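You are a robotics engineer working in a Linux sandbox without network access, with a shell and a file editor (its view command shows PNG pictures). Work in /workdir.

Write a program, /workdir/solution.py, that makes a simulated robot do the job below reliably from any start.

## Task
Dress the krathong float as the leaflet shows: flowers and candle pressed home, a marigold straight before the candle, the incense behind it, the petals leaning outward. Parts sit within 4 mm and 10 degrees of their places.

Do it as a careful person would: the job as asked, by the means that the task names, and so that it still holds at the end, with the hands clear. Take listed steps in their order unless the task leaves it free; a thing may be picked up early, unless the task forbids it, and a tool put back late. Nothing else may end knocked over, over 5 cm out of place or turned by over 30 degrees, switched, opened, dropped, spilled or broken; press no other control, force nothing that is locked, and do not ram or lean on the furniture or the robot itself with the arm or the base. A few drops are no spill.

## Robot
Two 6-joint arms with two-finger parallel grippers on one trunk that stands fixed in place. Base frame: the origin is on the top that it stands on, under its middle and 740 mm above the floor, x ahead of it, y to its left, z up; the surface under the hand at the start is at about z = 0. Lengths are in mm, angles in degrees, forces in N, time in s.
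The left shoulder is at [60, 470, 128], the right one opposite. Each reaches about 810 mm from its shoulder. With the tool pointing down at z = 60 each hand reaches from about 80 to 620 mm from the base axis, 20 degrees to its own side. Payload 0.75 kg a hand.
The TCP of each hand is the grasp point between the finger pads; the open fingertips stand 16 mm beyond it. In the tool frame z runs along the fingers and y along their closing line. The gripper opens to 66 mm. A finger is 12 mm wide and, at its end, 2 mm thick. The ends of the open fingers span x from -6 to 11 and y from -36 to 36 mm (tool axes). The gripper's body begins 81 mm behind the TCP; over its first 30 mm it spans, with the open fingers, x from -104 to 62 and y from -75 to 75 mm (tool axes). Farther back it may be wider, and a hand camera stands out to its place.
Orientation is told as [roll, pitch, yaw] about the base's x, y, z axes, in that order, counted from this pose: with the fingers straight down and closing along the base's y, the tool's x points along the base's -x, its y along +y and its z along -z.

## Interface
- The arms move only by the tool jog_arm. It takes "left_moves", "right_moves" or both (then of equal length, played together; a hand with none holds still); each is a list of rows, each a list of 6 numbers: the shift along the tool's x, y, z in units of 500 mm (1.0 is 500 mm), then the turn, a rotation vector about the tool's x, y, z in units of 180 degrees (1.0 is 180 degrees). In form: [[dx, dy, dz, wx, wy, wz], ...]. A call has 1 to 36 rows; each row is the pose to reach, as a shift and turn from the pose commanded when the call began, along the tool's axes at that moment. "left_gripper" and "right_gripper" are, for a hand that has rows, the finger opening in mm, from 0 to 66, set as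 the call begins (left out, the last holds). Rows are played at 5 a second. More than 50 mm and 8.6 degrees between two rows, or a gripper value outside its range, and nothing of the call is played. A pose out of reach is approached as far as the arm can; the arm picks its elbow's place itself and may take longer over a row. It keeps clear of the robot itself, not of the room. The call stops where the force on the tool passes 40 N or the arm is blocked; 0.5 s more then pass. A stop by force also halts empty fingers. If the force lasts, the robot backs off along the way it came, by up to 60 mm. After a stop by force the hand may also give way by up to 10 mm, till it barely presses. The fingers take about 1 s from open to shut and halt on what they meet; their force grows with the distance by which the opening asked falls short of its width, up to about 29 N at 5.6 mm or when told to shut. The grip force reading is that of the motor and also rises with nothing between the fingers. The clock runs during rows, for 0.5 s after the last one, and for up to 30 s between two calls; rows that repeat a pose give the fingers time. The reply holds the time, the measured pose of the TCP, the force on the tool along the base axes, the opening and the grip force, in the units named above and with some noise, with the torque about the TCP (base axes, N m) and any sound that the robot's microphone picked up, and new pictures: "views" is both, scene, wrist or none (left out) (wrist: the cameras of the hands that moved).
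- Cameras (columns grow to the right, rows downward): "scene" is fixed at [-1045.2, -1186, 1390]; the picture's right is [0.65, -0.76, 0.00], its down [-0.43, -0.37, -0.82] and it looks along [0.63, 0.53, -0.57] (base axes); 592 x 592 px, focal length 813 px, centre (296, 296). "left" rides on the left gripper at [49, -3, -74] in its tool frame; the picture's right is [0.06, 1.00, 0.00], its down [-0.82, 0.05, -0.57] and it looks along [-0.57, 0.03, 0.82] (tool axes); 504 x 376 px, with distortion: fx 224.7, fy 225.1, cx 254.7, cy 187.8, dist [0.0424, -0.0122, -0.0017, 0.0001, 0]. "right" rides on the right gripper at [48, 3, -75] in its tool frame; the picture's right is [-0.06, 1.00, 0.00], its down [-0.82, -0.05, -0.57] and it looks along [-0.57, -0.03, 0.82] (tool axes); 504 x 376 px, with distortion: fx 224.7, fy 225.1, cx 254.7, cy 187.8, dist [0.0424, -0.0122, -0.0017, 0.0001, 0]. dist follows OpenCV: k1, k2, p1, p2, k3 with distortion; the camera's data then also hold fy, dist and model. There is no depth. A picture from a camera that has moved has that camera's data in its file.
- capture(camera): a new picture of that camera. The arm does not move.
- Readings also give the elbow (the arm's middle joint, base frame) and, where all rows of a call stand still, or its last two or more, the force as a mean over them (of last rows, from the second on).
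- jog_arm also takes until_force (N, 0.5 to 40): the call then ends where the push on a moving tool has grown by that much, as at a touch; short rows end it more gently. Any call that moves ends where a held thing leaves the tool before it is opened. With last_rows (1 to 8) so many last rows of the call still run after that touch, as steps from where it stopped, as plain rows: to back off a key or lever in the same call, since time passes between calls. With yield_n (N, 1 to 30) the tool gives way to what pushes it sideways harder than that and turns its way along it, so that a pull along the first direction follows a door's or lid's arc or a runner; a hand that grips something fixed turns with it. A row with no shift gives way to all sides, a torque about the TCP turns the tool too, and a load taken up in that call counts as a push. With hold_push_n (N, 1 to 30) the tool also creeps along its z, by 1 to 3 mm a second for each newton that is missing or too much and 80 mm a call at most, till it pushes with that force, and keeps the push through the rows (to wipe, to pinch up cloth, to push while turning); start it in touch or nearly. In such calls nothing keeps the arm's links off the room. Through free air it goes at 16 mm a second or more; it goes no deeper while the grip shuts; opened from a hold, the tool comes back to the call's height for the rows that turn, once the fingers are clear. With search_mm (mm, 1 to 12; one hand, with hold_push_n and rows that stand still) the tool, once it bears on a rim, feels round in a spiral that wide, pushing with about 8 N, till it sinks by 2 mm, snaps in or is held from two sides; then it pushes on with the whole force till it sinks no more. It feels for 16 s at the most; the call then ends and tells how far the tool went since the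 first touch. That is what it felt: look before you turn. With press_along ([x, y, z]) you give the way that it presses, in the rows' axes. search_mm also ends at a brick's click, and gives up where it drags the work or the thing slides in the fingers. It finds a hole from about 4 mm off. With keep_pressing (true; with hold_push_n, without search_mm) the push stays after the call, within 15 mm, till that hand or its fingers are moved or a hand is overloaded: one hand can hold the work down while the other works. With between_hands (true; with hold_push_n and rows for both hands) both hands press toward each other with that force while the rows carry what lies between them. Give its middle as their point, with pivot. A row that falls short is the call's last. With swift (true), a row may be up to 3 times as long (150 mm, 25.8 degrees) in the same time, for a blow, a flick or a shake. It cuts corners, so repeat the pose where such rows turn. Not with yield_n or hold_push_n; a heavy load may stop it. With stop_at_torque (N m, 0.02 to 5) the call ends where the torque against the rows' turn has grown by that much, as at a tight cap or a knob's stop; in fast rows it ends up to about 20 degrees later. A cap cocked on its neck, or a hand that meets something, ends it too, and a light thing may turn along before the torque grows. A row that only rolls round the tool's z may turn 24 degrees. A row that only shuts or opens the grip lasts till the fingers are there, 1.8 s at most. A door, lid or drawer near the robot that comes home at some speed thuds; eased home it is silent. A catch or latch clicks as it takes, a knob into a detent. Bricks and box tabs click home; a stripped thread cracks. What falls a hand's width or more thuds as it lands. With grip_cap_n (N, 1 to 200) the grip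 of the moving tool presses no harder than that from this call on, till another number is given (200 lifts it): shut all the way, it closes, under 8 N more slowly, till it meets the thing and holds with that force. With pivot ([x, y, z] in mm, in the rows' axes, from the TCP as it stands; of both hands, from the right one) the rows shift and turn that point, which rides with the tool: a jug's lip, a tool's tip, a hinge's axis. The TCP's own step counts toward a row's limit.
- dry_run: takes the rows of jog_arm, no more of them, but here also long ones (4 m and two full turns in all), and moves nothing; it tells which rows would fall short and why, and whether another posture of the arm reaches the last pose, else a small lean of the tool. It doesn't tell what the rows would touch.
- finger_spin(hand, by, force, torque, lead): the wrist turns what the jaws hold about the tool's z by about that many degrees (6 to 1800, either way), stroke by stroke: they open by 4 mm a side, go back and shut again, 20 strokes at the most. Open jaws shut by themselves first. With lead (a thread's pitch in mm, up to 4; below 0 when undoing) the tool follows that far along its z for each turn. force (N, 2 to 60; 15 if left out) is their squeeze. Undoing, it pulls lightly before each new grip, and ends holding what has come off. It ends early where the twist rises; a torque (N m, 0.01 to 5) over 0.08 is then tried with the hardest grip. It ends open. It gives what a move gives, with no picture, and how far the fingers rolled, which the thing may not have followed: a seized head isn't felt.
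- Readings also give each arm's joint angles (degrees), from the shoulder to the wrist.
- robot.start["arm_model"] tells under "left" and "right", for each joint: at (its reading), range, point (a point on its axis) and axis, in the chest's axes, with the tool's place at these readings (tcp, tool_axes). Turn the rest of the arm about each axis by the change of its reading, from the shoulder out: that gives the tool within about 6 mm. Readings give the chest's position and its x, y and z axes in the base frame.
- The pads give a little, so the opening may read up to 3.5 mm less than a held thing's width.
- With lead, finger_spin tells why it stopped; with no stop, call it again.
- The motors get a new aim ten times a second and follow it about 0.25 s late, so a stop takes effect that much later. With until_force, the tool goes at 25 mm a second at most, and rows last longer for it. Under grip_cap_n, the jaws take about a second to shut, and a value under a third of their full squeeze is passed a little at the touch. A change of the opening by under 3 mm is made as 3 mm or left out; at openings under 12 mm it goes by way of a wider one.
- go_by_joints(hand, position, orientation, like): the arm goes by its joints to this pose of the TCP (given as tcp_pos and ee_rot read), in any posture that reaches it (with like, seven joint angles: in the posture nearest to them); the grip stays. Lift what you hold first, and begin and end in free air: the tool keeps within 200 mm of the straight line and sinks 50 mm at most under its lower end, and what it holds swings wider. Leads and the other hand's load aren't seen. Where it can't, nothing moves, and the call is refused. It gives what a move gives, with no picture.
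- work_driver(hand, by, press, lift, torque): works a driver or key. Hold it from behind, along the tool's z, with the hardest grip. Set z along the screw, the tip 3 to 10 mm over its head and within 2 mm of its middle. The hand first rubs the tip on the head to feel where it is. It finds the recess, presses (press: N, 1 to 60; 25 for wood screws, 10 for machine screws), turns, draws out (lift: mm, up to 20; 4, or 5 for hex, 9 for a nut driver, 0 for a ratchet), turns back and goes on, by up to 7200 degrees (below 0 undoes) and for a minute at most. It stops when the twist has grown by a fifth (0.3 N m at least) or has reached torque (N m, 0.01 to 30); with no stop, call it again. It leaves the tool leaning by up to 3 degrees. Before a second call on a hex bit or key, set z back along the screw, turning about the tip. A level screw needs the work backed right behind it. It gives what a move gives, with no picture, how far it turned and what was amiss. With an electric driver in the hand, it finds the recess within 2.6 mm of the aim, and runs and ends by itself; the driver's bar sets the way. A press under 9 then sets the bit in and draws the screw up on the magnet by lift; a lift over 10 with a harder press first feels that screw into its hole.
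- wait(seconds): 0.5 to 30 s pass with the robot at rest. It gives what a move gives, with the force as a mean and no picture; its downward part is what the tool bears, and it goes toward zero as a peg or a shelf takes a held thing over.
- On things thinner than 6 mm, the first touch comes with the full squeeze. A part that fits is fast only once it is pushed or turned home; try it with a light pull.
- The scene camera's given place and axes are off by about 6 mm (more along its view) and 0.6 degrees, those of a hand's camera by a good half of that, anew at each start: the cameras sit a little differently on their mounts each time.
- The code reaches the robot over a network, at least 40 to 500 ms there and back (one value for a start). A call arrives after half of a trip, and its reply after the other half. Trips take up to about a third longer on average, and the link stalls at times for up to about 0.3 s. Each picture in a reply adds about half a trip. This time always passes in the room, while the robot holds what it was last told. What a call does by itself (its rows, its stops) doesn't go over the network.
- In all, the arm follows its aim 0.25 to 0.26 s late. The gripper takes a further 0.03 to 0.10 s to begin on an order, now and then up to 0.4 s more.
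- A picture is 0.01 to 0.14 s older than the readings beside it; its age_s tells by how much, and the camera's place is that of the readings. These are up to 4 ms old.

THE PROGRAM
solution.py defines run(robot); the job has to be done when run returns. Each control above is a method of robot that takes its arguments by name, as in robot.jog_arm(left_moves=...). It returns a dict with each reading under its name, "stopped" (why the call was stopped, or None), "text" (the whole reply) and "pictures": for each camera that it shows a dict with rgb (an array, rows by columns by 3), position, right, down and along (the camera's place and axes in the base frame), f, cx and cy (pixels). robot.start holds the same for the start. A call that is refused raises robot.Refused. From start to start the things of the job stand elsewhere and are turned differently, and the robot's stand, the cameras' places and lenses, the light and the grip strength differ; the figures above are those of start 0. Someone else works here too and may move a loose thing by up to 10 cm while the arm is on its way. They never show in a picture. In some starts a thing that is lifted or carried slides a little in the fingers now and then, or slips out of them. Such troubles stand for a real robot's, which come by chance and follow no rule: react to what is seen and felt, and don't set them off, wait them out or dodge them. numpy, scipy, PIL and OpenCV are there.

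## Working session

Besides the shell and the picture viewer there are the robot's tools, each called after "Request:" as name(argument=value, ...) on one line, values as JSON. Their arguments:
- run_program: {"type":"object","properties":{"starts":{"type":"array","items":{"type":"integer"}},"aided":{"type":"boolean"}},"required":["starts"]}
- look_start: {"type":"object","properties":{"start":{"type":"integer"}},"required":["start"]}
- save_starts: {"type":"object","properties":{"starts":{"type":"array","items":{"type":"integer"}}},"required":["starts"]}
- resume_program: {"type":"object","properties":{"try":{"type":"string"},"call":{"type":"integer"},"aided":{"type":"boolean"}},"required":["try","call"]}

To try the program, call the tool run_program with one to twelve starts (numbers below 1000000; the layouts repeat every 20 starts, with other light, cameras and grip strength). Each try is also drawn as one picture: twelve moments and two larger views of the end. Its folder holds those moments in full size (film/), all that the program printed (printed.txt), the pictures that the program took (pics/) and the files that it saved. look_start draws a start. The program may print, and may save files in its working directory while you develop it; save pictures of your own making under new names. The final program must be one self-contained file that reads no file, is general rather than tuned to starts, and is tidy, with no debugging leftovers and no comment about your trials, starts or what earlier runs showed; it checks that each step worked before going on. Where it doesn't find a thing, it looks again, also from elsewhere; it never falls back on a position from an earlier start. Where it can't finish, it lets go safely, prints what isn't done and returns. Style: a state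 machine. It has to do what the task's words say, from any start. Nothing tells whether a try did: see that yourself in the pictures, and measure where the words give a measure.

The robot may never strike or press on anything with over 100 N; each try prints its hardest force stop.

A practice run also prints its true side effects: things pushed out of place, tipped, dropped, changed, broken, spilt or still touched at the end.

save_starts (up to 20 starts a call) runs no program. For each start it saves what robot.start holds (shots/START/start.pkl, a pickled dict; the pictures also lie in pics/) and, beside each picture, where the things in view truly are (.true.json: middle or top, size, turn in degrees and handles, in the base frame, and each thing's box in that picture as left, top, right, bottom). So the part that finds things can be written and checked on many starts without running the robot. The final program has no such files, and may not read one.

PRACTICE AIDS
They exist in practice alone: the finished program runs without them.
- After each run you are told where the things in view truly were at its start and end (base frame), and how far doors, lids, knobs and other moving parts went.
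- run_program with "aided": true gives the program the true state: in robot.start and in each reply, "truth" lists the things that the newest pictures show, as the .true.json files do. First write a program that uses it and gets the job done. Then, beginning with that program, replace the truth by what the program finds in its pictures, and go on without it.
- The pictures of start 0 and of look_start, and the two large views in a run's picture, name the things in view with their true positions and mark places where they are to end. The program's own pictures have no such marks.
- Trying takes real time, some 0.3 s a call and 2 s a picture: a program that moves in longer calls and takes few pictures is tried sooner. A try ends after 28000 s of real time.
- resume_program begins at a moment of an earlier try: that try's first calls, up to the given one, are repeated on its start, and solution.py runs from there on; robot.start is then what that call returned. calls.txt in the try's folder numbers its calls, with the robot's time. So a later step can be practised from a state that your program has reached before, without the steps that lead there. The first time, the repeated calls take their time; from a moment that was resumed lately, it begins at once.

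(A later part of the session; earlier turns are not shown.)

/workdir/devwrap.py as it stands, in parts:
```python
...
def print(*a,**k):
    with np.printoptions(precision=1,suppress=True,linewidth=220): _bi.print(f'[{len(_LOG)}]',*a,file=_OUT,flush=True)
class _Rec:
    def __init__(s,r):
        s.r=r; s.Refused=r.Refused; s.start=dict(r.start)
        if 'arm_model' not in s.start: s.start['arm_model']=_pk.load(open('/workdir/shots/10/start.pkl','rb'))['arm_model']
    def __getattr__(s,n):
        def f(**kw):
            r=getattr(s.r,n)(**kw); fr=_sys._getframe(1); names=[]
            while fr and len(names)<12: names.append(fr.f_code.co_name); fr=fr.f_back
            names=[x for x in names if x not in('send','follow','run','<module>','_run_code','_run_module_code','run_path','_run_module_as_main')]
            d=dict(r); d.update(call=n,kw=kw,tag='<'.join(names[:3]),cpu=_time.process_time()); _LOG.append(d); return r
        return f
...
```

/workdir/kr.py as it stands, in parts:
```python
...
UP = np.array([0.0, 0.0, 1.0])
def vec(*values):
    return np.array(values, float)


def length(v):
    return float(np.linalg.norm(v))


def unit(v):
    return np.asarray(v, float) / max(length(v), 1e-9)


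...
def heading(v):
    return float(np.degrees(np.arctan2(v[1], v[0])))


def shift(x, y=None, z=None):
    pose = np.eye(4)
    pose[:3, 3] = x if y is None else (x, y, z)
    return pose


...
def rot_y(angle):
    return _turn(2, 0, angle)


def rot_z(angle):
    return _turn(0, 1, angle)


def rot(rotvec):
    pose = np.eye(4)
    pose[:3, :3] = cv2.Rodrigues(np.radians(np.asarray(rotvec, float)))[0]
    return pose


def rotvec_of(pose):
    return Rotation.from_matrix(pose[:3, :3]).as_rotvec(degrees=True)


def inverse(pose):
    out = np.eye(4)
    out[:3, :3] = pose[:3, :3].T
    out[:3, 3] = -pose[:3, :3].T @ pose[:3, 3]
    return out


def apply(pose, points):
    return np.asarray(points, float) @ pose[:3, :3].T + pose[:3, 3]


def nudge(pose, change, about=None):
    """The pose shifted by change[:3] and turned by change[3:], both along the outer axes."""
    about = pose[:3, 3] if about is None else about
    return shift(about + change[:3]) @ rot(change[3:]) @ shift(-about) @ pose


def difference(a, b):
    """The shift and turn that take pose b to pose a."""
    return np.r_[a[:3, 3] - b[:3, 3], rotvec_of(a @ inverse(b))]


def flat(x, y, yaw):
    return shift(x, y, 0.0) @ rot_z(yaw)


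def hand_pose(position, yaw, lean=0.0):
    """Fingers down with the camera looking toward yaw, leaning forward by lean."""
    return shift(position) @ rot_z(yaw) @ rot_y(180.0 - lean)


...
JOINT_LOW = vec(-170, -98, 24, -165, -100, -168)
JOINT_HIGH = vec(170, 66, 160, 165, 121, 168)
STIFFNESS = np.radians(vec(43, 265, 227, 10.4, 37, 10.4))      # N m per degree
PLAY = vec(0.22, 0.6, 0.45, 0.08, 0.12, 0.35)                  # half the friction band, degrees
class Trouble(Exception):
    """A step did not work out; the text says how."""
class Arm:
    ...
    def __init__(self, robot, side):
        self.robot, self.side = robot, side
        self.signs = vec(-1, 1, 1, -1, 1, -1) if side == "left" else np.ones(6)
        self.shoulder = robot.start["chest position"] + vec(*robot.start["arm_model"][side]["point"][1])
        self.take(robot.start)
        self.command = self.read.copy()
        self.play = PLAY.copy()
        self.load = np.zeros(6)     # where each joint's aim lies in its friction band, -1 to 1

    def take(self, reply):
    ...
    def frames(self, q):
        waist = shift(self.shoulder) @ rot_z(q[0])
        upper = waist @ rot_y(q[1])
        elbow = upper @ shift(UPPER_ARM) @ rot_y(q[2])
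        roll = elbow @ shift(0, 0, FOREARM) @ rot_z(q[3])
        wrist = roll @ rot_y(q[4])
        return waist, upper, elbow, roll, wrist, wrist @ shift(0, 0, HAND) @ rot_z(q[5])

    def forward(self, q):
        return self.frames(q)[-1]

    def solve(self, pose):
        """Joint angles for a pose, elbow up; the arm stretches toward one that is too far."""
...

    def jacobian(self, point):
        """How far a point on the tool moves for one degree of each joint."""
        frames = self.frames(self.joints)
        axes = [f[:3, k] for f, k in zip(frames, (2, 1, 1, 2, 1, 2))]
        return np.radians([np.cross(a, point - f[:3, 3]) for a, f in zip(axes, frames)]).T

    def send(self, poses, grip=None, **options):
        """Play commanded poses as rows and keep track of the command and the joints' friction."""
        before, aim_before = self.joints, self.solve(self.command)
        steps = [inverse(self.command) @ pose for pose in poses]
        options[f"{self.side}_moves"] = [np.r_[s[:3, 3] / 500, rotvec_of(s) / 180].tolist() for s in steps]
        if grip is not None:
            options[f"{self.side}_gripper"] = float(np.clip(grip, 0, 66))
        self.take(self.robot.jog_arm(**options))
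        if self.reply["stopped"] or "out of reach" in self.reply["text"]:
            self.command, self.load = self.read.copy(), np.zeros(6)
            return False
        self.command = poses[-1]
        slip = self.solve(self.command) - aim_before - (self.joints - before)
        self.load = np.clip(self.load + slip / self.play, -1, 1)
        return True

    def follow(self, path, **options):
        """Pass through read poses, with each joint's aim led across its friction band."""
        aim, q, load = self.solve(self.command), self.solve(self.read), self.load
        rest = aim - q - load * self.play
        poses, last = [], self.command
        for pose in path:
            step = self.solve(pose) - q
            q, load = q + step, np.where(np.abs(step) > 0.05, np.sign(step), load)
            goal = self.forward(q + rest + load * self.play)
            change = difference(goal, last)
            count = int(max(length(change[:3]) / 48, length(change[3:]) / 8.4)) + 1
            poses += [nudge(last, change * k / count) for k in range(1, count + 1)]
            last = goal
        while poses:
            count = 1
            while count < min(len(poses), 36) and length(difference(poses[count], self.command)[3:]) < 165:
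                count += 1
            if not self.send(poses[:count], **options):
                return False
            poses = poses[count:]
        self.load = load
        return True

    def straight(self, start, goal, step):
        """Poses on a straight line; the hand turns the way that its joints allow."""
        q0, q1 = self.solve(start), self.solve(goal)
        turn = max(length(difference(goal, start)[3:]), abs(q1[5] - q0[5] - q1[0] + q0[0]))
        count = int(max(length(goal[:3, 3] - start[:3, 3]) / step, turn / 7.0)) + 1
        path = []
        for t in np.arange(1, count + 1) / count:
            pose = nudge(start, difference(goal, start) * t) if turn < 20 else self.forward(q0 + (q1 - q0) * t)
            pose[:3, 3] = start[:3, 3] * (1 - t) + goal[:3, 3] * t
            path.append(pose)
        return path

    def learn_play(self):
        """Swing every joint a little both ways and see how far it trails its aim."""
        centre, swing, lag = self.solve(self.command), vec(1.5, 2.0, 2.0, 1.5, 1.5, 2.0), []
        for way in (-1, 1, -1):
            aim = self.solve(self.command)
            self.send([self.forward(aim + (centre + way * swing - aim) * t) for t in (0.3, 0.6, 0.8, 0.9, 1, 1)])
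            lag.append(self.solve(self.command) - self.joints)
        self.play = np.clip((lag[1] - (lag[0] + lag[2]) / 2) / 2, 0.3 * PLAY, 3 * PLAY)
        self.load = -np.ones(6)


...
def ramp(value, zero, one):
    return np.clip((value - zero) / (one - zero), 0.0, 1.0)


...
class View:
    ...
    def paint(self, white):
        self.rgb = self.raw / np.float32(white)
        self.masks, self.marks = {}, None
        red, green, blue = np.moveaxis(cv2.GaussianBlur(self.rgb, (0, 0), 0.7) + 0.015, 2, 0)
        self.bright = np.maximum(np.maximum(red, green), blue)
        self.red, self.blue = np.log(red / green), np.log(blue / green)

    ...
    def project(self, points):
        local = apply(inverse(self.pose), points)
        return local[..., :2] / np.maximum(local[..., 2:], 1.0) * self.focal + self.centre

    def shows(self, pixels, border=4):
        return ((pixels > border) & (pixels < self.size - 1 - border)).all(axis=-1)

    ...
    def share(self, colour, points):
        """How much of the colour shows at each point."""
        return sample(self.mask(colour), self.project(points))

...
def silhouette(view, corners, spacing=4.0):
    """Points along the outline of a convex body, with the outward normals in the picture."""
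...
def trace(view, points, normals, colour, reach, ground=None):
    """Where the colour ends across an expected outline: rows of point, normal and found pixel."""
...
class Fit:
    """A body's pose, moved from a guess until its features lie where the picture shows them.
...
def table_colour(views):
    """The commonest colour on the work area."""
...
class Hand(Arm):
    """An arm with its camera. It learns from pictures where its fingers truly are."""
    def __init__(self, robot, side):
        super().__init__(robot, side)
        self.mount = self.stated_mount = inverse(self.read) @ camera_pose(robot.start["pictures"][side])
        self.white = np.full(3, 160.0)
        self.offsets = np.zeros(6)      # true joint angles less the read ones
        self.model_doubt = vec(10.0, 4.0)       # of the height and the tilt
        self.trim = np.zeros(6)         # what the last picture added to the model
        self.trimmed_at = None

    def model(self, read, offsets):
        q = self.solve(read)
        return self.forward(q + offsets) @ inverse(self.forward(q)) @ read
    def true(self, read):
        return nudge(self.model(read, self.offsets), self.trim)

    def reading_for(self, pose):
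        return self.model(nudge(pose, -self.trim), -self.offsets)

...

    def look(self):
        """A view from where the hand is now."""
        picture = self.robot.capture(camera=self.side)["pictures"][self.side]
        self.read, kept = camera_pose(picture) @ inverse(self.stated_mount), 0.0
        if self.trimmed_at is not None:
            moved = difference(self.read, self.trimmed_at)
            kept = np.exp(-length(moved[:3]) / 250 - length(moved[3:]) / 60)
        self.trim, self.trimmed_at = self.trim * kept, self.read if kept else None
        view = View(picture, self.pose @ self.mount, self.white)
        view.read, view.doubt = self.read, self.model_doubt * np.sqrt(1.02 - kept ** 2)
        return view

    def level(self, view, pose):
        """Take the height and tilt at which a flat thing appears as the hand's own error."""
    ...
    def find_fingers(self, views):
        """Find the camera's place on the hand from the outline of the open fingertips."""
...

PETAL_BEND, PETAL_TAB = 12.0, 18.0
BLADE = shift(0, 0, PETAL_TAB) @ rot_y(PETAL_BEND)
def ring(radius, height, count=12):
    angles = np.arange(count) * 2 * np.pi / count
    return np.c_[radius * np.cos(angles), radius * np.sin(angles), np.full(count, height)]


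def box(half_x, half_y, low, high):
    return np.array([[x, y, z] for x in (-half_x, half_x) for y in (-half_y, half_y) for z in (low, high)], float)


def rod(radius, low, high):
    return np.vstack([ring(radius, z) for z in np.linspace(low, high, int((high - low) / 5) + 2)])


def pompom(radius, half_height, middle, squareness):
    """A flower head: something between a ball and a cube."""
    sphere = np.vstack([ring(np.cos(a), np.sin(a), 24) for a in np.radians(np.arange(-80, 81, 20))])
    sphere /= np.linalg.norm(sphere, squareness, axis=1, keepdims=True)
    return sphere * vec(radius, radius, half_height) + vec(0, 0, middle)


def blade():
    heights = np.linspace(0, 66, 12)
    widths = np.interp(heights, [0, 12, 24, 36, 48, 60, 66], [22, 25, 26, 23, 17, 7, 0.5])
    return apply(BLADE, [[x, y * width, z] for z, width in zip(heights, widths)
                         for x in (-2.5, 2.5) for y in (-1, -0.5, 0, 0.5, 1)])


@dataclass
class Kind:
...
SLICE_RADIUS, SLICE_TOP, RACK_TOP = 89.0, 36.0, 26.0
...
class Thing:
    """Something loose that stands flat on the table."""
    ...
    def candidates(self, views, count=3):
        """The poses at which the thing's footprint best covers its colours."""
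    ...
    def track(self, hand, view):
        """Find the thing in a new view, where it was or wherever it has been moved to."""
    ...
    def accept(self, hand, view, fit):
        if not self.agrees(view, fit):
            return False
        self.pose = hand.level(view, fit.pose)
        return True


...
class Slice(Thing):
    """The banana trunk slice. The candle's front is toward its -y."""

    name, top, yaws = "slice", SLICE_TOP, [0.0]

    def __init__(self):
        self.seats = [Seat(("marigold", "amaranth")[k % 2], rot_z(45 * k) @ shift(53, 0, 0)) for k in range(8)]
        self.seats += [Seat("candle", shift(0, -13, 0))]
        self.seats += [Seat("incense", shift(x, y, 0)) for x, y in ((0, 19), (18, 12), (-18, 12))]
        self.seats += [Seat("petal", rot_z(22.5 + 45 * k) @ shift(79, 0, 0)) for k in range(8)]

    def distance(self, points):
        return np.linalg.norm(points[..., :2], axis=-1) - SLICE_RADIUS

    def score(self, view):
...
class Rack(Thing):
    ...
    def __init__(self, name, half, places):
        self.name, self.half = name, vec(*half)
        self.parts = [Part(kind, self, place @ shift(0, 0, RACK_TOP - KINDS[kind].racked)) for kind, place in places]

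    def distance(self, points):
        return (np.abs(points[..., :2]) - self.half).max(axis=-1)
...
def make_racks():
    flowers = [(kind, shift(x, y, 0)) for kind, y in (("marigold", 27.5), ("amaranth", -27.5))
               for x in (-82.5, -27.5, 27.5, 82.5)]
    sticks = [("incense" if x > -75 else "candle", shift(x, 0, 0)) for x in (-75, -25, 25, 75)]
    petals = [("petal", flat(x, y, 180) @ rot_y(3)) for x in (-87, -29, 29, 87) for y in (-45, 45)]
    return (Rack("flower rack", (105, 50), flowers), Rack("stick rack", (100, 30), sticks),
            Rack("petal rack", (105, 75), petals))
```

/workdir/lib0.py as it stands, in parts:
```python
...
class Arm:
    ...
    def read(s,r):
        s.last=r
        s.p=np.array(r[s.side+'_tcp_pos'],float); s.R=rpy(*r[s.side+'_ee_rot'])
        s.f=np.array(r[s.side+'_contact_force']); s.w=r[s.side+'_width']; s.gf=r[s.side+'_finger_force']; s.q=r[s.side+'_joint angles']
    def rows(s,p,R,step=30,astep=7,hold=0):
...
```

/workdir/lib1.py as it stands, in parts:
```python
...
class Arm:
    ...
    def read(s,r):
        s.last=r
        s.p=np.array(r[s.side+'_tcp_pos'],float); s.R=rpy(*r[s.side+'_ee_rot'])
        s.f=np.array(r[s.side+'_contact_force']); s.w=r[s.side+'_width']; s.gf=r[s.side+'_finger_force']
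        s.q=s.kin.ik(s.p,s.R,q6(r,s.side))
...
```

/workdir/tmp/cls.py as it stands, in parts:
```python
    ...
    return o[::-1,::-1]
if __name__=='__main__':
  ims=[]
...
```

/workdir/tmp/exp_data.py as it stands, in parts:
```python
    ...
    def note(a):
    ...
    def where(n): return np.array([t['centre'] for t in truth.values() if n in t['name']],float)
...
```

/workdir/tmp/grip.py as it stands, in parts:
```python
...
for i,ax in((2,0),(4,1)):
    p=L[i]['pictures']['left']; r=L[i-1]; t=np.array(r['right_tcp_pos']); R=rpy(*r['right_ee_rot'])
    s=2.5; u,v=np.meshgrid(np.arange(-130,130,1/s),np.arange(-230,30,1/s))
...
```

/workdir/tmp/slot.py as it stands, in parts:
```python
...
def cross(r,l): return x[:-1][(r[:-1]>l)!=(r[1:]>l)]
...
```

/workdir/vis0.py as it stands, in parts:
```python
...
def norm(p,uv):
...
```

```bash
cd /workdir
cat > build.py <<'E'
import sys,glob,re
# build.py final | dev [extra file]
src=''.join(open(f).read() for f in sorted(glob.glob('/workdir/src/*.py')))
if sys.argv[1]=='final': open('/workdir/solution.py','w').write(re.sub(r'(?m)^ *note\(.*\n','',src).rstrip()+'\n')
else:
    open('/workdir/kr.py','w').write(src+'\ndef note(*a): pass\n')
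    extra=open(sys.argv[2]).read() if len(sys.argv)>2 else ''
    open('/workdir/solution.py','w').write(src+'\n'+extra+'\n'+open('/workdir/devwrap.py').read())
E
python - <<'E'
import re
def sub(f,a,b):
    s=open(f).read(); assert a in s,(f,a); open(f,'w').write(s.replace(a,b))
f='src/b_arm.py'
s=open(f).read()
s=s[:s.index('    def jacobian')]+'''    def send(self, poses, grip=None, **options):
        """Play commanded poses as rows and keep track of the command and the joints' friction."""
        before, aim_before = self.joints, self.solve(self.command)
        steps = [inverse(self.command) @ pose for pose in poses]
        options[f"{self.side}_moves"] = [np.r_[s[:3, 3] / 500, rotvec_of(s) / 180].tolist() for s in steps]
        if grip is not None:
            options[f"{self.side}_gripper"] = float(grip)
        self.take(self.robot.jog_arm(**options))
        self.snapped |= "snap" in self.reply["text"]
        if self.reply["stopped"] or "out of reach" in self.reply["text"]:
            self.command, self.load = self.read.copy(), np.zeros(6)
            raise Trouble(f"the {self.side} arm stopped: {self.reply['stopped'] or 'out of reach'}")
        self.command = poses[-1]
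        slip = self.solve(self.command) - aim_before - (self.joints - before)
        self.load = np.clip(self.load + slip / PLAY, -1, 1)

    def play(self, aims, **options):
        """Command these joint angles in turn, in rows and calls of a size that the robot takes."""
        poses, last = [], self.command
        for goal in map(self.forward, aims):
            change = difference(goal, last)
            count = int(max(length(change[:3]) / 48, length(change[3:]) / 8.4)) + 1
            poses += [nudge(last, change * k / count) for k in range(1, count + 1)]
            last = goal
        while poses:
            count = 1
            while count < min(len(poses), 36) and length(difference(poses[count], self.command)[3:]) < 165:
                count += 1
            self.send(poses[:count], **options)
            poses = poses[count:]

    def follow(self, path, touching=False, **options):
        """Pass through read poses, with each joint's aim led across its friction band."""
        q, load, aims = self.solve(self.read), self.load, []
        if not touching:
            self.sag = self.solve(self.command) - q - load * PLAY
        for pose in path:
            step = self.solve(pose) - q
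            q, load = q + step, np.where(np.abs(step) > 0.05, np.sign(step), load)
            aims.append(q + self.sag + load * PLAY)
        self.play(aims, **options)
        self.load = load

    def bear(self, path, point, force):
        """Pass through read poses while a point of the tool pushes with this force."""
        aims = []
        for pose in path:
            q = self.solve(pose)
            torques = [np.cross(apply(pose, point) - frame[:3, 3], force) @ frame[:3, axis] / 1000
                       for frame, axis in zip(self.frames(q), (2, 1, 1, 2, 1, 2))]
            aims.append(q + self.sag + torques / STIFFNESS)
        self.play(aims)
        self.load = np.zeros(6)

    def relax(self):
        """Stop pushing and stay in place."""
        self.bear([self.read] * 2, np.zeros(3), np.zeros(3))

    def grip(self, opening, **options):
        self.send([self.command] * 2, grip=opening, **options)

'''+s[s.index('    def straight'):s.index('    def learn_play')].rstrip()+'\n\n\n'
s=s.replace('''        self.play = PLAY.copy()
''','''        self.snapped = False
        self.sag = np.zeros(6)      # what the aim of each joint has to add for it to get there
''')
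open(f,'w').write(s)

f='src/e_parts.py'
sub(f,'PETAL_BEND, PETAL_TAB = 12.0, 18.0','PETAL_BEND, PETAL_TAB = 12.0, 22.0')
sub(f,'''    heights = np.linspace(0, 66, 12)
    widths = np.interp(heights, [0, 12, 24, 36, 48, 60, 66], [22, 25, 26, 23, 17, 7, 0.5])
    return apply(BLADE, [[x, y * width, z] for z, width in zip(heights, widths)
                         for x in (-2.5, 2.5) for y in (-1, -0.5, 0, 0.5, 1)])
''','''    outline = ((0, 18.7), (6, 22), (13, 26), (26, 22.3), (39, 16.4), (50, 9), (56, 4.5), (61.5, 0.5))
    return apply(BLADE, [[x, y * width, z] for z, width in outline
                         for x in (-2.5, 2.5) for y in (-1, -0.5, 0, 0.5, 1)])
''')
s=open(f).read()
s=s[:s.index('@dataclass')]+'''def grips(centre, reach, yaws, leans):
    """Tool poses round a part that put the centre of a pose this far along the fingers."""
    return [centre @ hand_pose(np.zeros(3), yaw, lean) @ shift(-1, 0, -reach) for lean in leans for yaw in yaws]


@dataclass
class Kind:
    name: str
    colour: str
    body: np.ndarray        # points all over what shows of it
    grips: list             # tool poses in which to take it when it stands
    side: str               # the hand that sets it
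    depth: float            # how deep it stands in its rack and in the slice
    widths: tuple           # the least and the greatest opening that reads when it is held
    opening: float          # to go round it and to let it go
    snaps: bool


SQUARE, ROUND = range(0, 360, 90), range(0, 360, 12)
KINDS = {kind.name: kind for kind in (
    Kind("marigold", "orange", pompom(15.9, 11.4, 32.4, 3.0), grips(shift(0, 0, 33), 9, SQUARE, [35]),
         "right", 20, (17, 36), 42, True),
    Kind("amaranth", "purple", pompom(11.1, 11.0, 31.3, 2.7), grips(shift(0, 0, 32), 10, SQUARE, [35]),
         "right", 20, (10, 26), 30, True),
    Kind("candle", "yellow", rod(6.8, 20.2, 90), grips(shift(0, 0, 68), 2, ROUND, [32]),
         "right", 20, (9, 16), 26, True),
    Kind("incense", "wood", rod(2.45, 45, 140), grips(shift(0, 0, 131), 4, ROUND, [20]),
         "right", 22, (1.8, 7), 15, False),
    Kind("petal", "green", blade(), grips(BLADE @ shift(0, 0, 40), 0, [-90, 90], [0]),
         "left", 18, (2.5, 9), 22, False))}


class Part:
    """One part, placed relative to whatever holds it: a rack, a hand, the slice or the table."""

    def __init__(self, kind, holder, local):
        self.kind, self.holder, self.local = KINDS[kind], holder, local

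    @property
    def pose(self):
        return self.holder.pose @ self.local

    def hand_to(self, holder):
        self.holder, self.local = holder, inverse(holder.pose) @ self.pose

    def match(self, view, pose, reach):
        rows = trace(view, *silhouette(view, apply(pose, self.kind.body), 3.0), self.kind.colour, reach)
        rows[:, 7] = 0.15
        return rows

    def shown(self, view):
        """The share of the part that has its colour in the view, of what the fingers leave to see."""
        body = self.kind.body
        points = apply(self.pose, 0.75 * body + 0.25 * body.mean(axis=0))
        free = view.shows(view.project(points)) * (1 - view.share("black", points))
        return float((view.share(self.kind.colour, points) * free).sum() / max(free.sum(), 5))

    def track_in_hand(self, view):
        """Find how the part sits between the fingers now."""
        fit = Fit(view, self.pose, lambda pose, reach: self.match(view, pose, reach),
                  vec(2, 0.7, 1.2, 1.5, 2, 1), (14, 6, 3), self.holder.pose)
        note('in hand', fit.change, fit.count, len(fit.misses))
        self.local = inverse(self.holder.pose) @ fit.pose


'''
open(f,'w').write(s)

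f='src/f_things.py'
sub(f,'KINDS[kind].racked','KINDS[kind].depth')
sub(f,'''petals = [("petal", flat(x, y, 180) @ rot_y(3)) for''','''petals = [("petal", flat(x + 1, y, 180) @ rot_y(3)) for''')
sub(f,'''for x, y in ((0, 19), (18, 12), (-18, 12))]''','''for x, y in ((18, 12), (0, 19), (-18, 12))]''')
sub(f,'''    name, top, yaws = "slice", SLICE_TOP, [0.0]
''','''    name, top, yaws = "slice", SLICE_TOP, [0.0]
    surface = np.vstack([ring(radius, SLICE_TOP, int(0.8 * radius)) for radius in np.arange(9.0, 90.0, 8.0)]
                        + [ring(SLICE_RADIUS, height, 60) for height in (12, 24)])
''')
sub(f,'''        self.name, self.half = name, vec(*half)
''','''        self.name, self.half = name, vec(*half)
        self.surface = np.array([[x, y, RACK_TOP] for x in np.linspace(-half[0], half[0], half[0] // 5 + 1)
                                 for y in np.linspace(-half[1], half[1], half[1] // 5 + 1)])
''')
sub(f,'''        self.pose = hand.level(view, fit.pose)
''','''        self.pose = hand.level(view, fit.pose)
        note(self.name, self.pose[:2, 3], round(heading(self.pose[:, 0]), 1), 'trim', hand.trim[2:5], 'n', fit.count, 'doubt', fit.doubt.round(2).tolist())
''')

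f='src/d_hand.py'
s=open(f).read()
s=s.replace('''        self.trimmed_at = None

    def model''','''        self.trimmed_at = None
        self.part = None                # what it holds

    def model''')
s=s.replace('''    def look(self):''','''    def go(self, pose, step=25.0, **options):
        """Straight to a true pose."""
        self.follow(self.straight(self.read, self.reading_for(pose), step), **options)

    def creep(self, point, goal, **options):
        """Lower a point of the tool to a place nearly below it.

        The wrist joints stick least, so they make the sideways part of the way, and make it first.
        """
        def moved(change):
            return self.forward(self.solve(shift(0, 0, change[0]) @ self.read) + np.r_[0, 0, 0, change[1:], 0])
        change = least_squares(lambda c: apply(self.true(moved(c)), point) - goal, np.zeros(3),
                               bounds=([-99, -5, -4], [99, 5, 4])).x
        steps = int(abs(change[0]) / 5) + 2
        self.follow([moved(change * vec(k / steps, 1, 1)) for k in range(steps + 1)], **options)
        note('creep', change, 'left over', goal - apply(self.pose, point))

    def look(self):''')
s=s.replace('''        return view

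    def level''','''        note(view)
        return view

    def level''')
open(f,'w').write(s)
E
cat > src/g_plan.py <<'E'
# ---------------------------------------------------------------- keeping clear

HAND_BOXES = np.array([[[0, 0, -93.5], [31, 78, 18.5]],         # middle and half size of the fingers' rail,
                       [[48, 0, -97.5], [18, 18, 27.5]],        # the camera,
                       [[-59, 0, -127.5], [59, 45, 32.5]],      # the motor
                       [[0, 0, -185.0], [35, 40, 70.0]]])       # and the wrist
HAND_CORNERS = np.vstack([box(*half[:2], -half[2], half[2]) + middle for middle, half in HAND_BOXES])
POLE = np.vstack([ring(52 if height < 150 else 35, height, 20) for height in range(10, 420, 18)])
REACH_LIMITS = {"right": 545.0, "left": 430.0}      # of the slice's middle from the working shoulder


def outside(excess):
    """Distance from a box, given by how far a point exceeds its half sizes."""
    return np.linalg.norm(np.maximum(excess, 0), axis=-1) + np.minimum(excess.max(axis=-1), 0)


def hand_gaps(points, opening):
    """Distance of points, given in the tool's frame, from the hand."""
    x, y, z = points.T
    back = np.clip(16 - z, 0, 96)
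    thick = 1 + 0.16 * back
    finger = np.c_[np.abs(x - 2) - 5.5 - 0.3 * back, np.abs(np.abs(y) - opening / 2 - thick) - thick,
                   np.abs(z + 32) - 48]
    return np.minimum(outside(finger), outside(np.abs(points - HAND_BOXES[:, :1]) - HAND_BOXES[:, 1:]).min(axis=0))


def raised(pose, height):
    return shift(0, 0, height) @ pose


class Obstacles:
    """Groups of points that a hand has to keep clear of; the room behind them counts less."""

    def __init__(self, groups, backdrop):
        groups = groups + [backdrop]
        self.points = np.vstack(groups)
        self.group = np.repeat(np.arange(len(groups)), [len(group) for group in groups])

    def gaps(self, pose, opening, part=None):
        """The gap to each group and to the table, of the hand and of a part that it holds."""
        local = apply(inverse(pose), self.points)
        near = np.linalg.norm(local - vec(-10, 0, -60), axis=1) < 230
        found = hand_gaps(local[near], opening)
        lowest = np.vstack([HAND_CORNERS, box(5.5, opening / 2 + 2, 16, 16) + vec(2, 0, 0)])
        if part:
            low, high = np.minimum(part.kind.body.min(axis=0), 0), part.kind.body.max(axis=0)
            around = apply(inverse(part.local), local[near])
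            found = np.minimum(found, outside(np.abs(around - (low + high) / 2) - (high - low) / 2))
            lowest = np.vstack([lowest, part.local[:3, 3]])
        gaps = np.full(self.group[-1] + 1, 99.0)
        np.minimum.at(gaps, self.group[near], found)
        gaps[-1] = 5 + gaps[-1] / 4
        return np.r_[gaps, apply(pose, lowest)[:, 2].min()]

    def cost(self, hand, poses, opening):
        """How cramped and awkward a straight way through these poses is; from 10 on it is blocked."""
        joints = np.array([hand.solve(hand.reading_for(pose)) for pose in poses])
        margin = min((joints - JOINT_LOW).min(), (JOINT_HIGH - joints).min(), joints[:, 4].min() - 12)
        if margin < 2:
            return 99.0 - margin
        gaps = np.min([self.gaps(pose, opening) for pose in poses], axis=0)
        return float((np.maximum(1 - gaps / 10, 0) ** 2).sum() + 5 * np.maximum(-gaps, 0).sum()
                     + 0.3 * ramp(margin, 20, 0) ** 2 + 0.4 * ramp(joints[:, 4].min(), 45, 10) ** 2
                     + 0.1 * (np.abs(joints[:, 3]).max() / 90) ** 2)


def within_reach(hand, pose):
    """The pose, drawn toward the shoulder as far as need be."""
    inward = unit((hand.shoulder - pose[:3, 3]) * vec(1, 1, 0))
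    while hand.solve(pose)[2] < JOINT_LOW[2] + 4:
        pose = shift(8 * inward) @ pose
    return pose


def route(hand, goal, obstacles):
    """Read poses to a true one: up, across and down, by the lowest way that is clear."""
    start, goal, opening = hand.read, hand.reading_for(goal), max(hand.width, 20)
    best = (-np.inf, None)
    for rise in (0, 15, 30, 50, 75, 100, 140, 190):
        height = max(start[2, 3], goal[2, 3]) + rise
        first, last = (within_reach(hand, raised(pose, height - pose[2, 3])) for pose in (start, goal))
        back = unit(np.cross(UP, last[:3, 3] - first[:3, 3]))
        for detour in (0, 60, -60):
            middle = hand.straight(first, last, 30)
            middle = [within_reach(hand, shift(back * detour * np.sin(np.pi * (k + 1) / len(middle))) @ pose)
                      for k, pose in enumerate(middle)]
            if min(hand.margin(pose) for pose in middle) < 0:
                continue
            gap = min(obstacles.gaps(hand.true(pose), opening, hand.part)[:-2].min() for pose in middle)
            merit = min(gap, 18) - rise / 100 - abs(detour) / 20
            if merit > best[0]:
                best = (merit, hand.straight(start, first, 25) + middle + hand.straight(last, goal, 25) + [goal])
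            if gap >= 18:
                return best[1]
    if best[0] < 0:
        raise Trouble(f"there is no clear way for the {hand.side} hand")
    return best[1]


def viewpoint(hand, target, height, turn, lean):
    """A pose from which the hand's camera sees a point between and below the fingers."""
    yaw = heading(target - hand.shoulder) + turn
    for extra in range(0, 50 - int(lean), 5):
        pose = hand_pose(vec(0, 0, height), yaw, lean + extra)
        eye = (pose @ hand.mount)[:3, 3]
        seen = eye + rot_z(yaw)[:3, 0] * (eye[2] - target[2]) * np.tan(np.radians(lean + extra + 18))
        pose = shift((target - seen) * vec(1, 1, 0)) @ pose
        if hand.solve(pose)[2] > JOINT_LOW[2] + 10:
            break
    return within_reach(hand, pose)


class Bench:
    """What is known of the things on the table, and the plans that follow from it."""

    def __init__(self):
        self.slice, self.racks = Slice(), make_racks()
        self.parts = [part for rack in self.racks for part in rack.parts]

    def obstacles(self, without=()):
        groups, backdrop = [POLE], [np.zeros((0, 3))]
        for thing in (self.slice, *self.racks):
            if thing.pose is not None:
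                points = apply(thing.pose, thing.surface)
                foot = max(points[:, 0].max() + 12, 470)
                backdrop.append(np.array([[foot + 0.4 * z, thing.pose[1, 3] + y, z]
                                          for y in range(-160, 161, 20) for z in range(10, 280, 20)]))
                groups += [points] * (thing not in without)
        groups += [apply(part.pose, part.kind.body[::1 + len(part.kind.body) // 100]) for part in self.parts
                   if part not in without and not isinstance(part.holder, Hand) and part.holder.pose is not None]
        return Obstacles(groups, np.vstack(backdrop))

    def open_seats(self, hand, kind):
        """The empty seats for a kind of part, in the order in which they are best filled."""
        seats = [seat for seat in self.slice.seats if seat.kind == kind.name]
        far_first = sorted(seats, key=lambda seat: -length((self.slice.pose @ seat.pose)[:3, 3] - hand.shoulder))
        if kind.name == "incense":
            far_first = seats if far_first.index(seats[0]) < far_first.index(seats[2]) else seats[::-1]
        return [seat for seat in far_first if not seat.filled]

    def plan_place(self, hand, part, local, seats):
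        """The cost, the seat and the part's pose in the slice that suit a part held like this."""
        kind, obstacles, options = part.kind, self.obstacles([part]), []
        for rank, seat in enumerate(seats):
            for yaw in [0] if kind.name == "petal" else range(0, 360, 8):
                home = seat.pose @ shift(0, 0, -kind.depth) @ rot_z(yaw)
                pose = self.slice.pose @ home @ inverse(local)
                cost = obstacles.cost(hand, [pose, raised(pose, kind.depth + 30)], kind.opening)
                options.append((cost + 1.5 * rank, seat, home))
            if min(option[0] for option in options) < 1.5 * (rank + 1):
                break
        return min(options, key=lambda option: option[0])

    def plan_pick(self, hand, parts):
        """The cost, the part and the tool's pose on it for the easiest of these parts."""
        options = []
        for part in parts:
            obstacles = self.obstacles([part])
            for grip in part.kind.grips:
                pose = part.pose @ grip
                options.append((obstacles.cost(hand, [pose, raised(pose, 40)], part.kind.opening), part, grip))
        options.sort(key=lambda option: option[0])
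        if parts[0].kind.name == "petal":
            seats = self.open_seats(hand, parts[0].kind)
            options = [(cost + self.plan_place(hand, part, inverse(grip), seats)[0], part, grip)
                       for cost, part, grip in options]
        return min(options, key=lambda option: option[0])

    def rack_gap(self, places):
        """The room between the slice, at each of these places, and the nearest rack."""
        return np.min([outside(np.abs(apply(inverse(rack.pose), places)[..., :2]) - rack.half)
                       for rack in self.racks], axis=0) - SLICE_RADIUS

    def station(self, hand):
        """A place within easy reach of the hand to which the slice can be drawn in a straight line."""
        here = self.slice.pose[:3, 3]
        places = np.array([[x, y, 0.0] for x in range(150, 400, 5) for y in range(-100, 300, 5)])
        ways = self.rack_gap(here + (places - here) * np.linspace(0.15, 1, 12)[:, None, None])
        reach = np.linalg.norm((places - hand.shoulder)[:, :2], axis=1) - REACH_LIMITS[hand.side]
        cost = (np.maximum(reach + 30, 0) + 2 * np.maximum(reach + 10, 0)
                + 1.5 * np.maximum(250 - np.linalg.norm(places, axis=1), 0)
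                + 0.7 * np.maximum(45 - ways[-1], 0) + 20 * np.maximum(min(22, self.rack_gap(here)) - ways.min(0), 0)
                + 0.05 * np.linalg.norm(places - here, axis=1))
        return places[cost.argmin()]

    def plan_drag(self, hand, way):
        """The cost and the tool's pose on the slice for drawing it along a way with the fingertips."""
        obstacles, options = self.obstacles([self.slice]), []
        still = self.obstacles([self.slice] + [part for part in self.parts if part.holder is self.slice])
        for angle in range(0, 360, 45):
            spot = apply(rot_z(angle), vec(77, 0, SLICE_TOP))
            trailing = 0.5 - 0.5 * unit(way) @ unit(self.slice.pose[:3, :3] @ spot * vec(1, 1, 0))
            for yaw in range(0, 360, 30):
                for lean in (0, 18, 36):
                    grip = hand_pose(spot, yaw, lean) @ shift(-2, 0, -16)
                    grip = raised(grip, 5.5 * np.sin(np.radians(lean)))
                    pose = self.slice.pose @ grip
                    cost = obstacles.cost(hand, [pose, raised(pose, 40)], 12)
                    if cost < 10:
                        cost += still.cost(hand, [shift(way * t) @ pose for t in (0.5, 1.15)], 12)
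                    options.append((cost + 2 * trailing + lean / 100, grip))
        return min(options, key=lambda option: option[0])


E
cat > src/h_job.py <<'E'
# ---------------------------------------------------------------- the job

PARKED = {"left": hand_pose(vec(240, 420, 260), -15), "right": hand_pose(vec(240, -410, 260), 15)}
OVERVIEW = {"left": ((330, 330), (330, 60)), "right": ((330, -300), (330, -130), (300, 40))}
FINGERTIPS = vec(2, 0, 16)
GRIP_FORCE = 20.0


class Job:
    """The state machine. Each state does one step, checks it and returns the next state."""

    def __init__(self, robot):
        self.robot, self.bench = robot, Bench()
        self.slice = self.bench.slice
        self.hands = {side: Hand(robot, side) for side in ("left", "right")}
        self.hand = self.hands["right"]
        self.kind = self.seat = self.home = None

    def run(self):
        state = self.survey
        while state:
            note('==', state.__name__)
            state = state()

    # Moves and looks that the states share.

    def use(self, side):
        """Make this the working hand, with the other one out of its way."""
        if self.hand.side != side:
            self.travel(PARKED[self.hand.side])
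            self.hand = self.hands[side]
        return self.hand

    def travel(self, pose, **options):
        self.hand.follow(route(self.hand, pose, self.bench.obstacles()), **options)

    def look_at(self, target, height, turn=0, lean=5):
        self.travel(viewpoint(self.hand, target, height, turn, lean))
        return self.hand.look()

    def overview(self):
        return [self.look_at(vec(x, y, 20), 250) for x, y in OVERVIEW[self.hand.side]]

    def find(self, thing, views=None):
        """Look for a thing where it was, then wherever an overview suggests."""
        def places():
            if thing.pose is not None:
                yield thing.pose
            yield from thing.candidates(views or self.overview())
        for place in places():
            for height, turn, lean in ((215, 0, 10), (200, -40, 20), (200, 40, 20)):
                if thing.track(self.hand, self.look_at(apply(place, thing.top * UP), height, turn, lean)):
                    return
        raise Trouble(f"the {thing.name} is nowhere to be seen")

    def calibrate(self):
        """Learn the working hand's errors from views of the slice; return an overview."""
        hand = self.hand
        views = self.overview()
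        hand.white = table_colour(views)
        for view in views:
            view.paint(hand.white)
        self.find(self.slice, views)
        sights = []
        for height, turn, lean in ((175, -55, 15), (175, 0, 28), (175, 55, 15), (165, 15, 0)):
            view = self.look_at(apply(self.slice.pose, SLICE_TOP * UP), height, turn, lean)
            if self.slice.track(hand, view):
                sights.append(view)
        if len(sights) < 3:
            raise Trouble("the slice shows too poorly to go by")
        hand.find_fingers(views + sights)
        hand.calibrate(sights)
        note('offsets', hand.offsets, 'mount', difference(hand.mount, hand.stated_mount)[:3])
        self.find(self.slice)
        for view in views:
            view.pose = hand.model(view.read, hand.offsets) @ hand.mount
        return views

    # The states.

    def survey(self):
        for side in ("left", "right"):
            self.use(side)
            views = self.calibrate()
            for rack in self.bench.racks:
                if rack.parts[0].kind.side == side:
                    self.find(rack, views)
        return self.choose

    def choose(self):
        """Take up the next kind of part in the leaflet's order."""
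        wanted = {seat.kind for seat in self.slice.seats if not seat.filled}
        self.kind = next((kind for kind in KINDS.values() if kind.name in wanted), None)
        if self.kind is None:
            return self.finish
        hand = self.use(self.kind.side)
        if length((self.slice.pose[:3, 3] - hand.shoulder)[:2]) > REACH_LIMITS[hand.side]:
            if length(self.bench.station(hand) - self.slice.pose[:3, 3]) > 20:
                return self.draw_slice
        return self.pick

    def draw_slice(self):
        """Press the fingertips on the slice and draw it nearer."""
        hand = self.hand
        self.find(self.slice)
        station = self.bench.station(hand)
        cost, grip = self.bench.plan_drag(hand, station - self.slice.pose[:3, 3])
        note('station', station, 'cost', cost)
        self.travel(raised(self.slice.pose @ grip, 45), grip=12)
        before = self.slice.pose
        if not self.slice.track(hand, hand.look()) or length(difference(self.slice.pose, before)) > 15:
            return self.choose
        hand.go(raised(self.slice.pose @ grip, -3), 8)
        start, way = hand.read, station - self.slice.pose[:3, 3]
        hand.bear([start] * 2, FINGERTIPS, -20 * UP)
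        hand.bear(hand.straight(start, shift(way) @ start, 8), FINGERTIPS, 7 * unit(way) - 20 * UP)
        hand.relax()
        self.slice.pose = shift(way) @ self.slice.pose
        hand.go(raised(hand.pose, 45))
        self.find(self.slice)
        return self.choose

    def pick(self):
        hand, kind = self.hand, self.kind
        parts = [part for part in self.bench.parts if part.kind is kind and part.holder in self.bench.racks]
        cost, part, grip = self.bench.plan_pick(hand, parts)
        note(kind.name, 'pick cost', round(cost, 2), part.pose[:3, 3], hand.solve(part.pose @ grip))
        self.travel(raised(part.pose @ grip, 40), grip=kind.opening)
        before, view = part.pose, hand.look()
        if not part.holder.track(hand, view):
            note('rack not tracked')
        note('moved', difference(part.pose, before), 'shown', part.shown(view))
        goal = part.pose @ grip
        hand.go(raised(goal, 18), 12)
        hand.creep(np.zeros(3), goal[:3, 3])
        hand.grip(0, grip_cap_n=GRIP_FORCE)
        note('width', hand.width, difference(hand.pose, goal))
        if not kind.widths[0] < hand.width < kind.widths[1]:
            raise Trouble(f"the {kind.name} is not in the fingers")
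        part.hand_to(hand)
        hand.part, part.local = part, centred(part)
        hand.go(raised(hand.pose, kind.depth + 18), 8)
        part.track_in_hand(hand.look())
        return self.carry

    def carry(self):
        """Bring the part over its seat."""
        hand, part = self.hand, self.hand.part
        cost, self.seat, self.home = self.bench.plan_place(hand, part, part.local,
                                                           self.bench.open_seats(hand, self.kind))
        note('place cost', round(cost, 2), 'seat', self.slice.seats.index(self.seat), hand.solve(self.over_seat(0)))
        self.travel(self.over_seat(30))
        before, view = self.slice.pose, hand.look()
        if not self.slice.track(hand, view):
            note('slice not tracked')
        part.track_in_hand(view)
        return self.carry if length(difference(self.slice.pose, before)) > 12 else self.align

    def over_seat(self, height):
        """The hand's pose with the held part's point this high over the mouth of its seat."""
        return raised(self.slice.pose @ self.home @ inverse(self.hand.part.local), self.kind.depth + height)

    def mouth(self):
        return (self.slice.pose @ self.seat.pose)[:3, 3]

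    def align(self):
        """Come down on the seat in steps, looking each time, and put the point in."""
        hand, part = self.hand, self.hand.part
        hand.go(self.over_seat(14), 6)
        for height in (5, -9):
            view = hand.look()
            if not self.slice.track(hand, view):
                note('slice not tracked')
            part.track_in_hand(view)
            note('off', part.pose[:3, 3] - self.mouth(), 'turn', difference(part.pose, self.slice.pose @ self.home)[3:])
            hand.creep(part.local[:3, 3], self.mouth() + height * UP)
        if part.pose[2, 3] > SLICE_TOP - 4.5:
            note('BLOCKED', hand.force, hand.look())
            hand.relax()
            hand.go(raised(hand.pose, 25), 8, touching=True)
            return self.align
        return self.press

    def press(self):
        """Sink the part to the bottom; one that snaps in is pushed harder until it is heard to."""
        hand, part, kind = self.hand, self.hand.part, self.kind
        hand.snapped = False
        hand.creep(part.local[:3, 3], part.pose[:3, 3] * vec(1, 1, 0) + (SLICE_TOP - kind.depth - 3) * UP, touching=True)
        note('sunk', part.pose[2, 3] - SLICE_TOP, hand.force, hand.width)
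        line = hand.read
        for force in range(14, 45, 6) if kind.snaps else []:
            if hand.snapped:
                break
            hand.bear([raised(line, hand.read[2, 3] - line[2, 3])] * 2, part.local[:3, 3], -force * UP)
            note('press', force, difference(hand.read, line), hand.force, hand.snapped)
        return self.release

    def release(self):
        hand, part = self.hand, self.hand.part
        hand.relax()
        hand.grip(self.kind.opening)
        hand.part, part.holder, part.local, self.seat.filled = None, self.slice, self.home, True
        hand.go(raised(hand.pose, 40), 10)
        view = hand.look()
        note('after', self.slice.track(hand, view), part.shown(view))
        return self.choose

    def finish(self):
        self.travel(PARKED[self.hand.side])


def centred(part):
    """A part's pose in the hand once the fingers have drawn it into their middle plane."""
    if part.kind.name == "petal":
        face = part.local @ BLADE @ shift(0, 0, 40)
        turn = np.cross(face[:3, 0], vec(0, np.sign(face[1, 0]), 0))
    else:
        face = part.local @ inverse(shift(0, 0, -part.kind.grips[0][2, 3]))
        turn = np.cross(face[:3, 2], unit(face[:3, 2] * vec(1, 0, 1)))
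    return nudge(part.local, np.r_[0, -face[1, 3], 0, np.degrees(turn)], face[:3, 3])


def run(robot):
    Job(robot).run()
E
python - <<'E'
s=open('/workdir/devwrap.py').read()
s=s.replace("class _Rec:","""def note(*a):
    if len(a)==1 and isinstance(a[0],View):
        h=_sys._getframe(1).f_locals['self']; e=_LOG[-1]; e['view']=a[0].pose.copy(); e['white']=h.white; e['mount']=h.mount.copy(); e['doubt']=a[0].doubt; e['width']=h.width
        if h.part: e['part']=(h.part.kind.name,h.part.local.copy())
        j=_JOB[0]
        e['things']=[None if t.pose is None else t.pose.copy() for t in (j.slice,*j.bench.racks)]; e['filled']=[x.filled for x in j.slice.seats]
        e['seat']=j.seat and j.slice.seats.index(j.seat)
        return
    print(*[round(x,2) if isinstance(x,float) else '' if isinstance(x,View) else x for x in a])
_JOB=[None]; _init=Job.__init__
def _keep(self,robot): _JOB[0]=self; _init(self,robot)
Job.__init__=_keep
class _Rec:""").replace("('send','follow',","('send','follow','play','look',")
open('/workdir/devwrap.py','w').write(s)
E
python build.py dev && python -c "import solution" && rm -f notes.txt; sed -n 1,200p src/f_things.py | grep -n "^class\|^def"
```

```text
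7:def plan_view(views, score, height):
21:class Thing:
69:class Seat:
78:class Slice(Thing):
146:class Rack(Thing):
191:def make_racks():
```

```bash
cd /workdir/tmp && cat > fake.py <<'E'
# planner check without pictures: python fake.py [starts]
from dv import *
import kr,time,itertools,traceback
T=pickle.load(open('/workdir/tmp/truth.pkl','rb'))
def layout(s):
    out={}
    t=[x for x in T[s] if 'slice' in x['name']][0]; out['slice']=flat(*t['centre'][:2],t['yaw'])
    for R,names in zip(make_racks(),(('marigold','amaranth'),('incense',),('petal',))):
        ts=[(n,x) for x in T[s] for n in names if n in x['name'] and x['tilt']<20]
        if not ts: out[R.name]=out['flower rack']@shift(30,-150,0); continue
        yaw=np.median([x['yaw'] for n,x in ts])+90; best=None
        for p in R.parts:
            if p.kind.name!=ts[0][0]: continue
            c=vec(0,0,42) if p.kind.name!='petal' else vec(7,0,42)
            F=flat(0,0,yaw); F[:2,3]=np.array(ts[0][1]['centre'][:2])-apply(F@p.local,c)[:2]
            e=sum(min(length(apply(F@q.local,c)[:2]-x['centre'][:2]) for q in R.parts if q.kind.name==n) for n,x in ts)+abs(F[0,3]-330)*.01
            if best is None or e<best[0]: best=(e,F)
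        out[R.name]=best[1]
    return out
class Robot:
    class Refused(Exception): pass
    def __init__(s,n): s.start=pickle.load(open(f'/workdir/shots/{n}/start.pkl','rb')); s.rep=dict(s.start); s.rows=0; s.calls=0; s.pics=0
    def jog_arm(s,**kw):
        side='left' if 'left_moves' in kw else 'right'; h=s.job.hands[side]; r=np.array(kw[side+'_moves'][-1]); s.rows+=len(kw[side+'_moves'])+3; s.calls+=1
        P=h.command@shift(r[:3]*500)@rot(r[3:]*180); fr=sys._getframe(1); names=[]
        while fr: names.append(fr.f_code.co_name); fr=fr.f_back
        q=h.solve(P); d=q-h.joints; q=h.joints+np.sign(d)*np.maximum(np.abs(d)-PLAY,0)
        if 'bear' in names: q=h.solve(sys._getframe(names.index('bear')+1).f_locals['path'][-1])
        P=h.forward(q); R=dict(s.rep); R[side+'_tcp_pos']=P[:3,3]; R[side+'_ee_rot']=Rotation.from_matrix((P@rot_y(180))[:3,:3]).as_euler('xyz',degrees=True)
        R[side+'_joint angles']=np.insert(q*h.signs,2,0); R['stopped']=None; R['text']='heard: snap' if 'press' in names and 'bear' in names else ''
        g=kw.get(side+'_gripper')
        if g is not None: R[side+'_width']=g if g>0 else np.mean(s.job.kind.widths)
        s.rep=R; return R
class V:
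    def __init__(s,h): s.read=h.read; s.pose=h.pose@h.mount; h.robot.pics+=1
    def paint(s,w): pass
def one(n,verbose):
    lay=layout(n); rb=Robot(n); job=rb.job=Job(rb); log=[]
    kr.note=lambda *a: log.append(a)
    Hand.look=lambda h: V(h); Hand.find_fingers=Hand.calibrate=lambda *a: None; kr.table_colour=lambda v:1
    def track(t,h,v,*a):
        if t.pose is None: t.pose=lay[t.name]
        return True
    Thing.track=track; Thing.candidates=lambda t,v:[lay[t.name]]
    Part.track_in_hand=lambda *a: True; Part.shown=lambda *a:1.
    if 'patch' in globals(): patch(job)
    t=time.time(); err=''
    try: job.run()
    except Exception as e: err=traceback.format_exc() if not isinstance(e,Trouble) else str(e)
    if verbose:
        for a in log:
            if a[0] not in('creep','==','off','after','moved','sunk','press','width'): print(*a)
    pk=[a[2] for a in log if len(a)>1 and isinstance(a[1],str) and a[1]=='pick cost']; pl=[a[1] for a in log if a[0]=='place cost']; st=[(a[1][:2].astype(int).tolist(),round(a[3],1)) for a in log if a[0]=='station']
    f=lambda x:[round(max(x[a:b],default=-1),1) for a,b in((0,4),(4,8),(8,9),(9,12),(12,20))]
    print(n,st,'pick',f(pk),'place',f(pl),f'{time.time()-t:.0f}s sim{rb.rows/5:.0f} pics{rb.pics}',err)
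if __name__=='__main__':
    a=[int(x) for x in sys.argv[1:]] or range(20)
    for n in a: one(n,len(a)==1)
E
python fake.py 10 1 2>&1 | tail -20
```

```text
  File "/workdir/kr.py", line 1060, in run
    state = state()
  File "/workdir/kr.py", line 1120, in survey
    self.use(side)
    ~~~~~~~~^^^^^^
  File "/workdir/kr.py", line 1067, in use
    self.travel(PARKED[self.hand.side])
    ~~~~~~~~~~~^^^^^^^^^^^^^^^^^^^^^^^^
  File "/workdir/kr.py", line 1072, in travel
    self.hand.follow(route(self.hand, pose, self.bench.obstacles()), **options)
                     ~~~~~^^^^^^^^^^^^^^^^^^^^^^^^^^^^^^^^^^^^^^^^^
  File "/workdir/kr.py", line 922, in route
    gap = min(obstacles.gaps(hand.true(pose), opening, hand.part)[:-2].min() for pose in middle)
  File "/workdir/kr.py", line 922, in <genexpr>
    gap = min(obstacles.gaps(hand.true(pose), opening, hand.part)[:-2].min() for pose in middle)
              ~~~~~~~~~~~~~~~~~~~~~~~~~~~~~~~~~~~~~~~~~~~~~~~~~~~~~~~~~~~~^^
    return umr_minimum(a, axis, None, out, keepdims, initial, where)
ValueError: zero-size array to reduction operation minimum which has no identity
```

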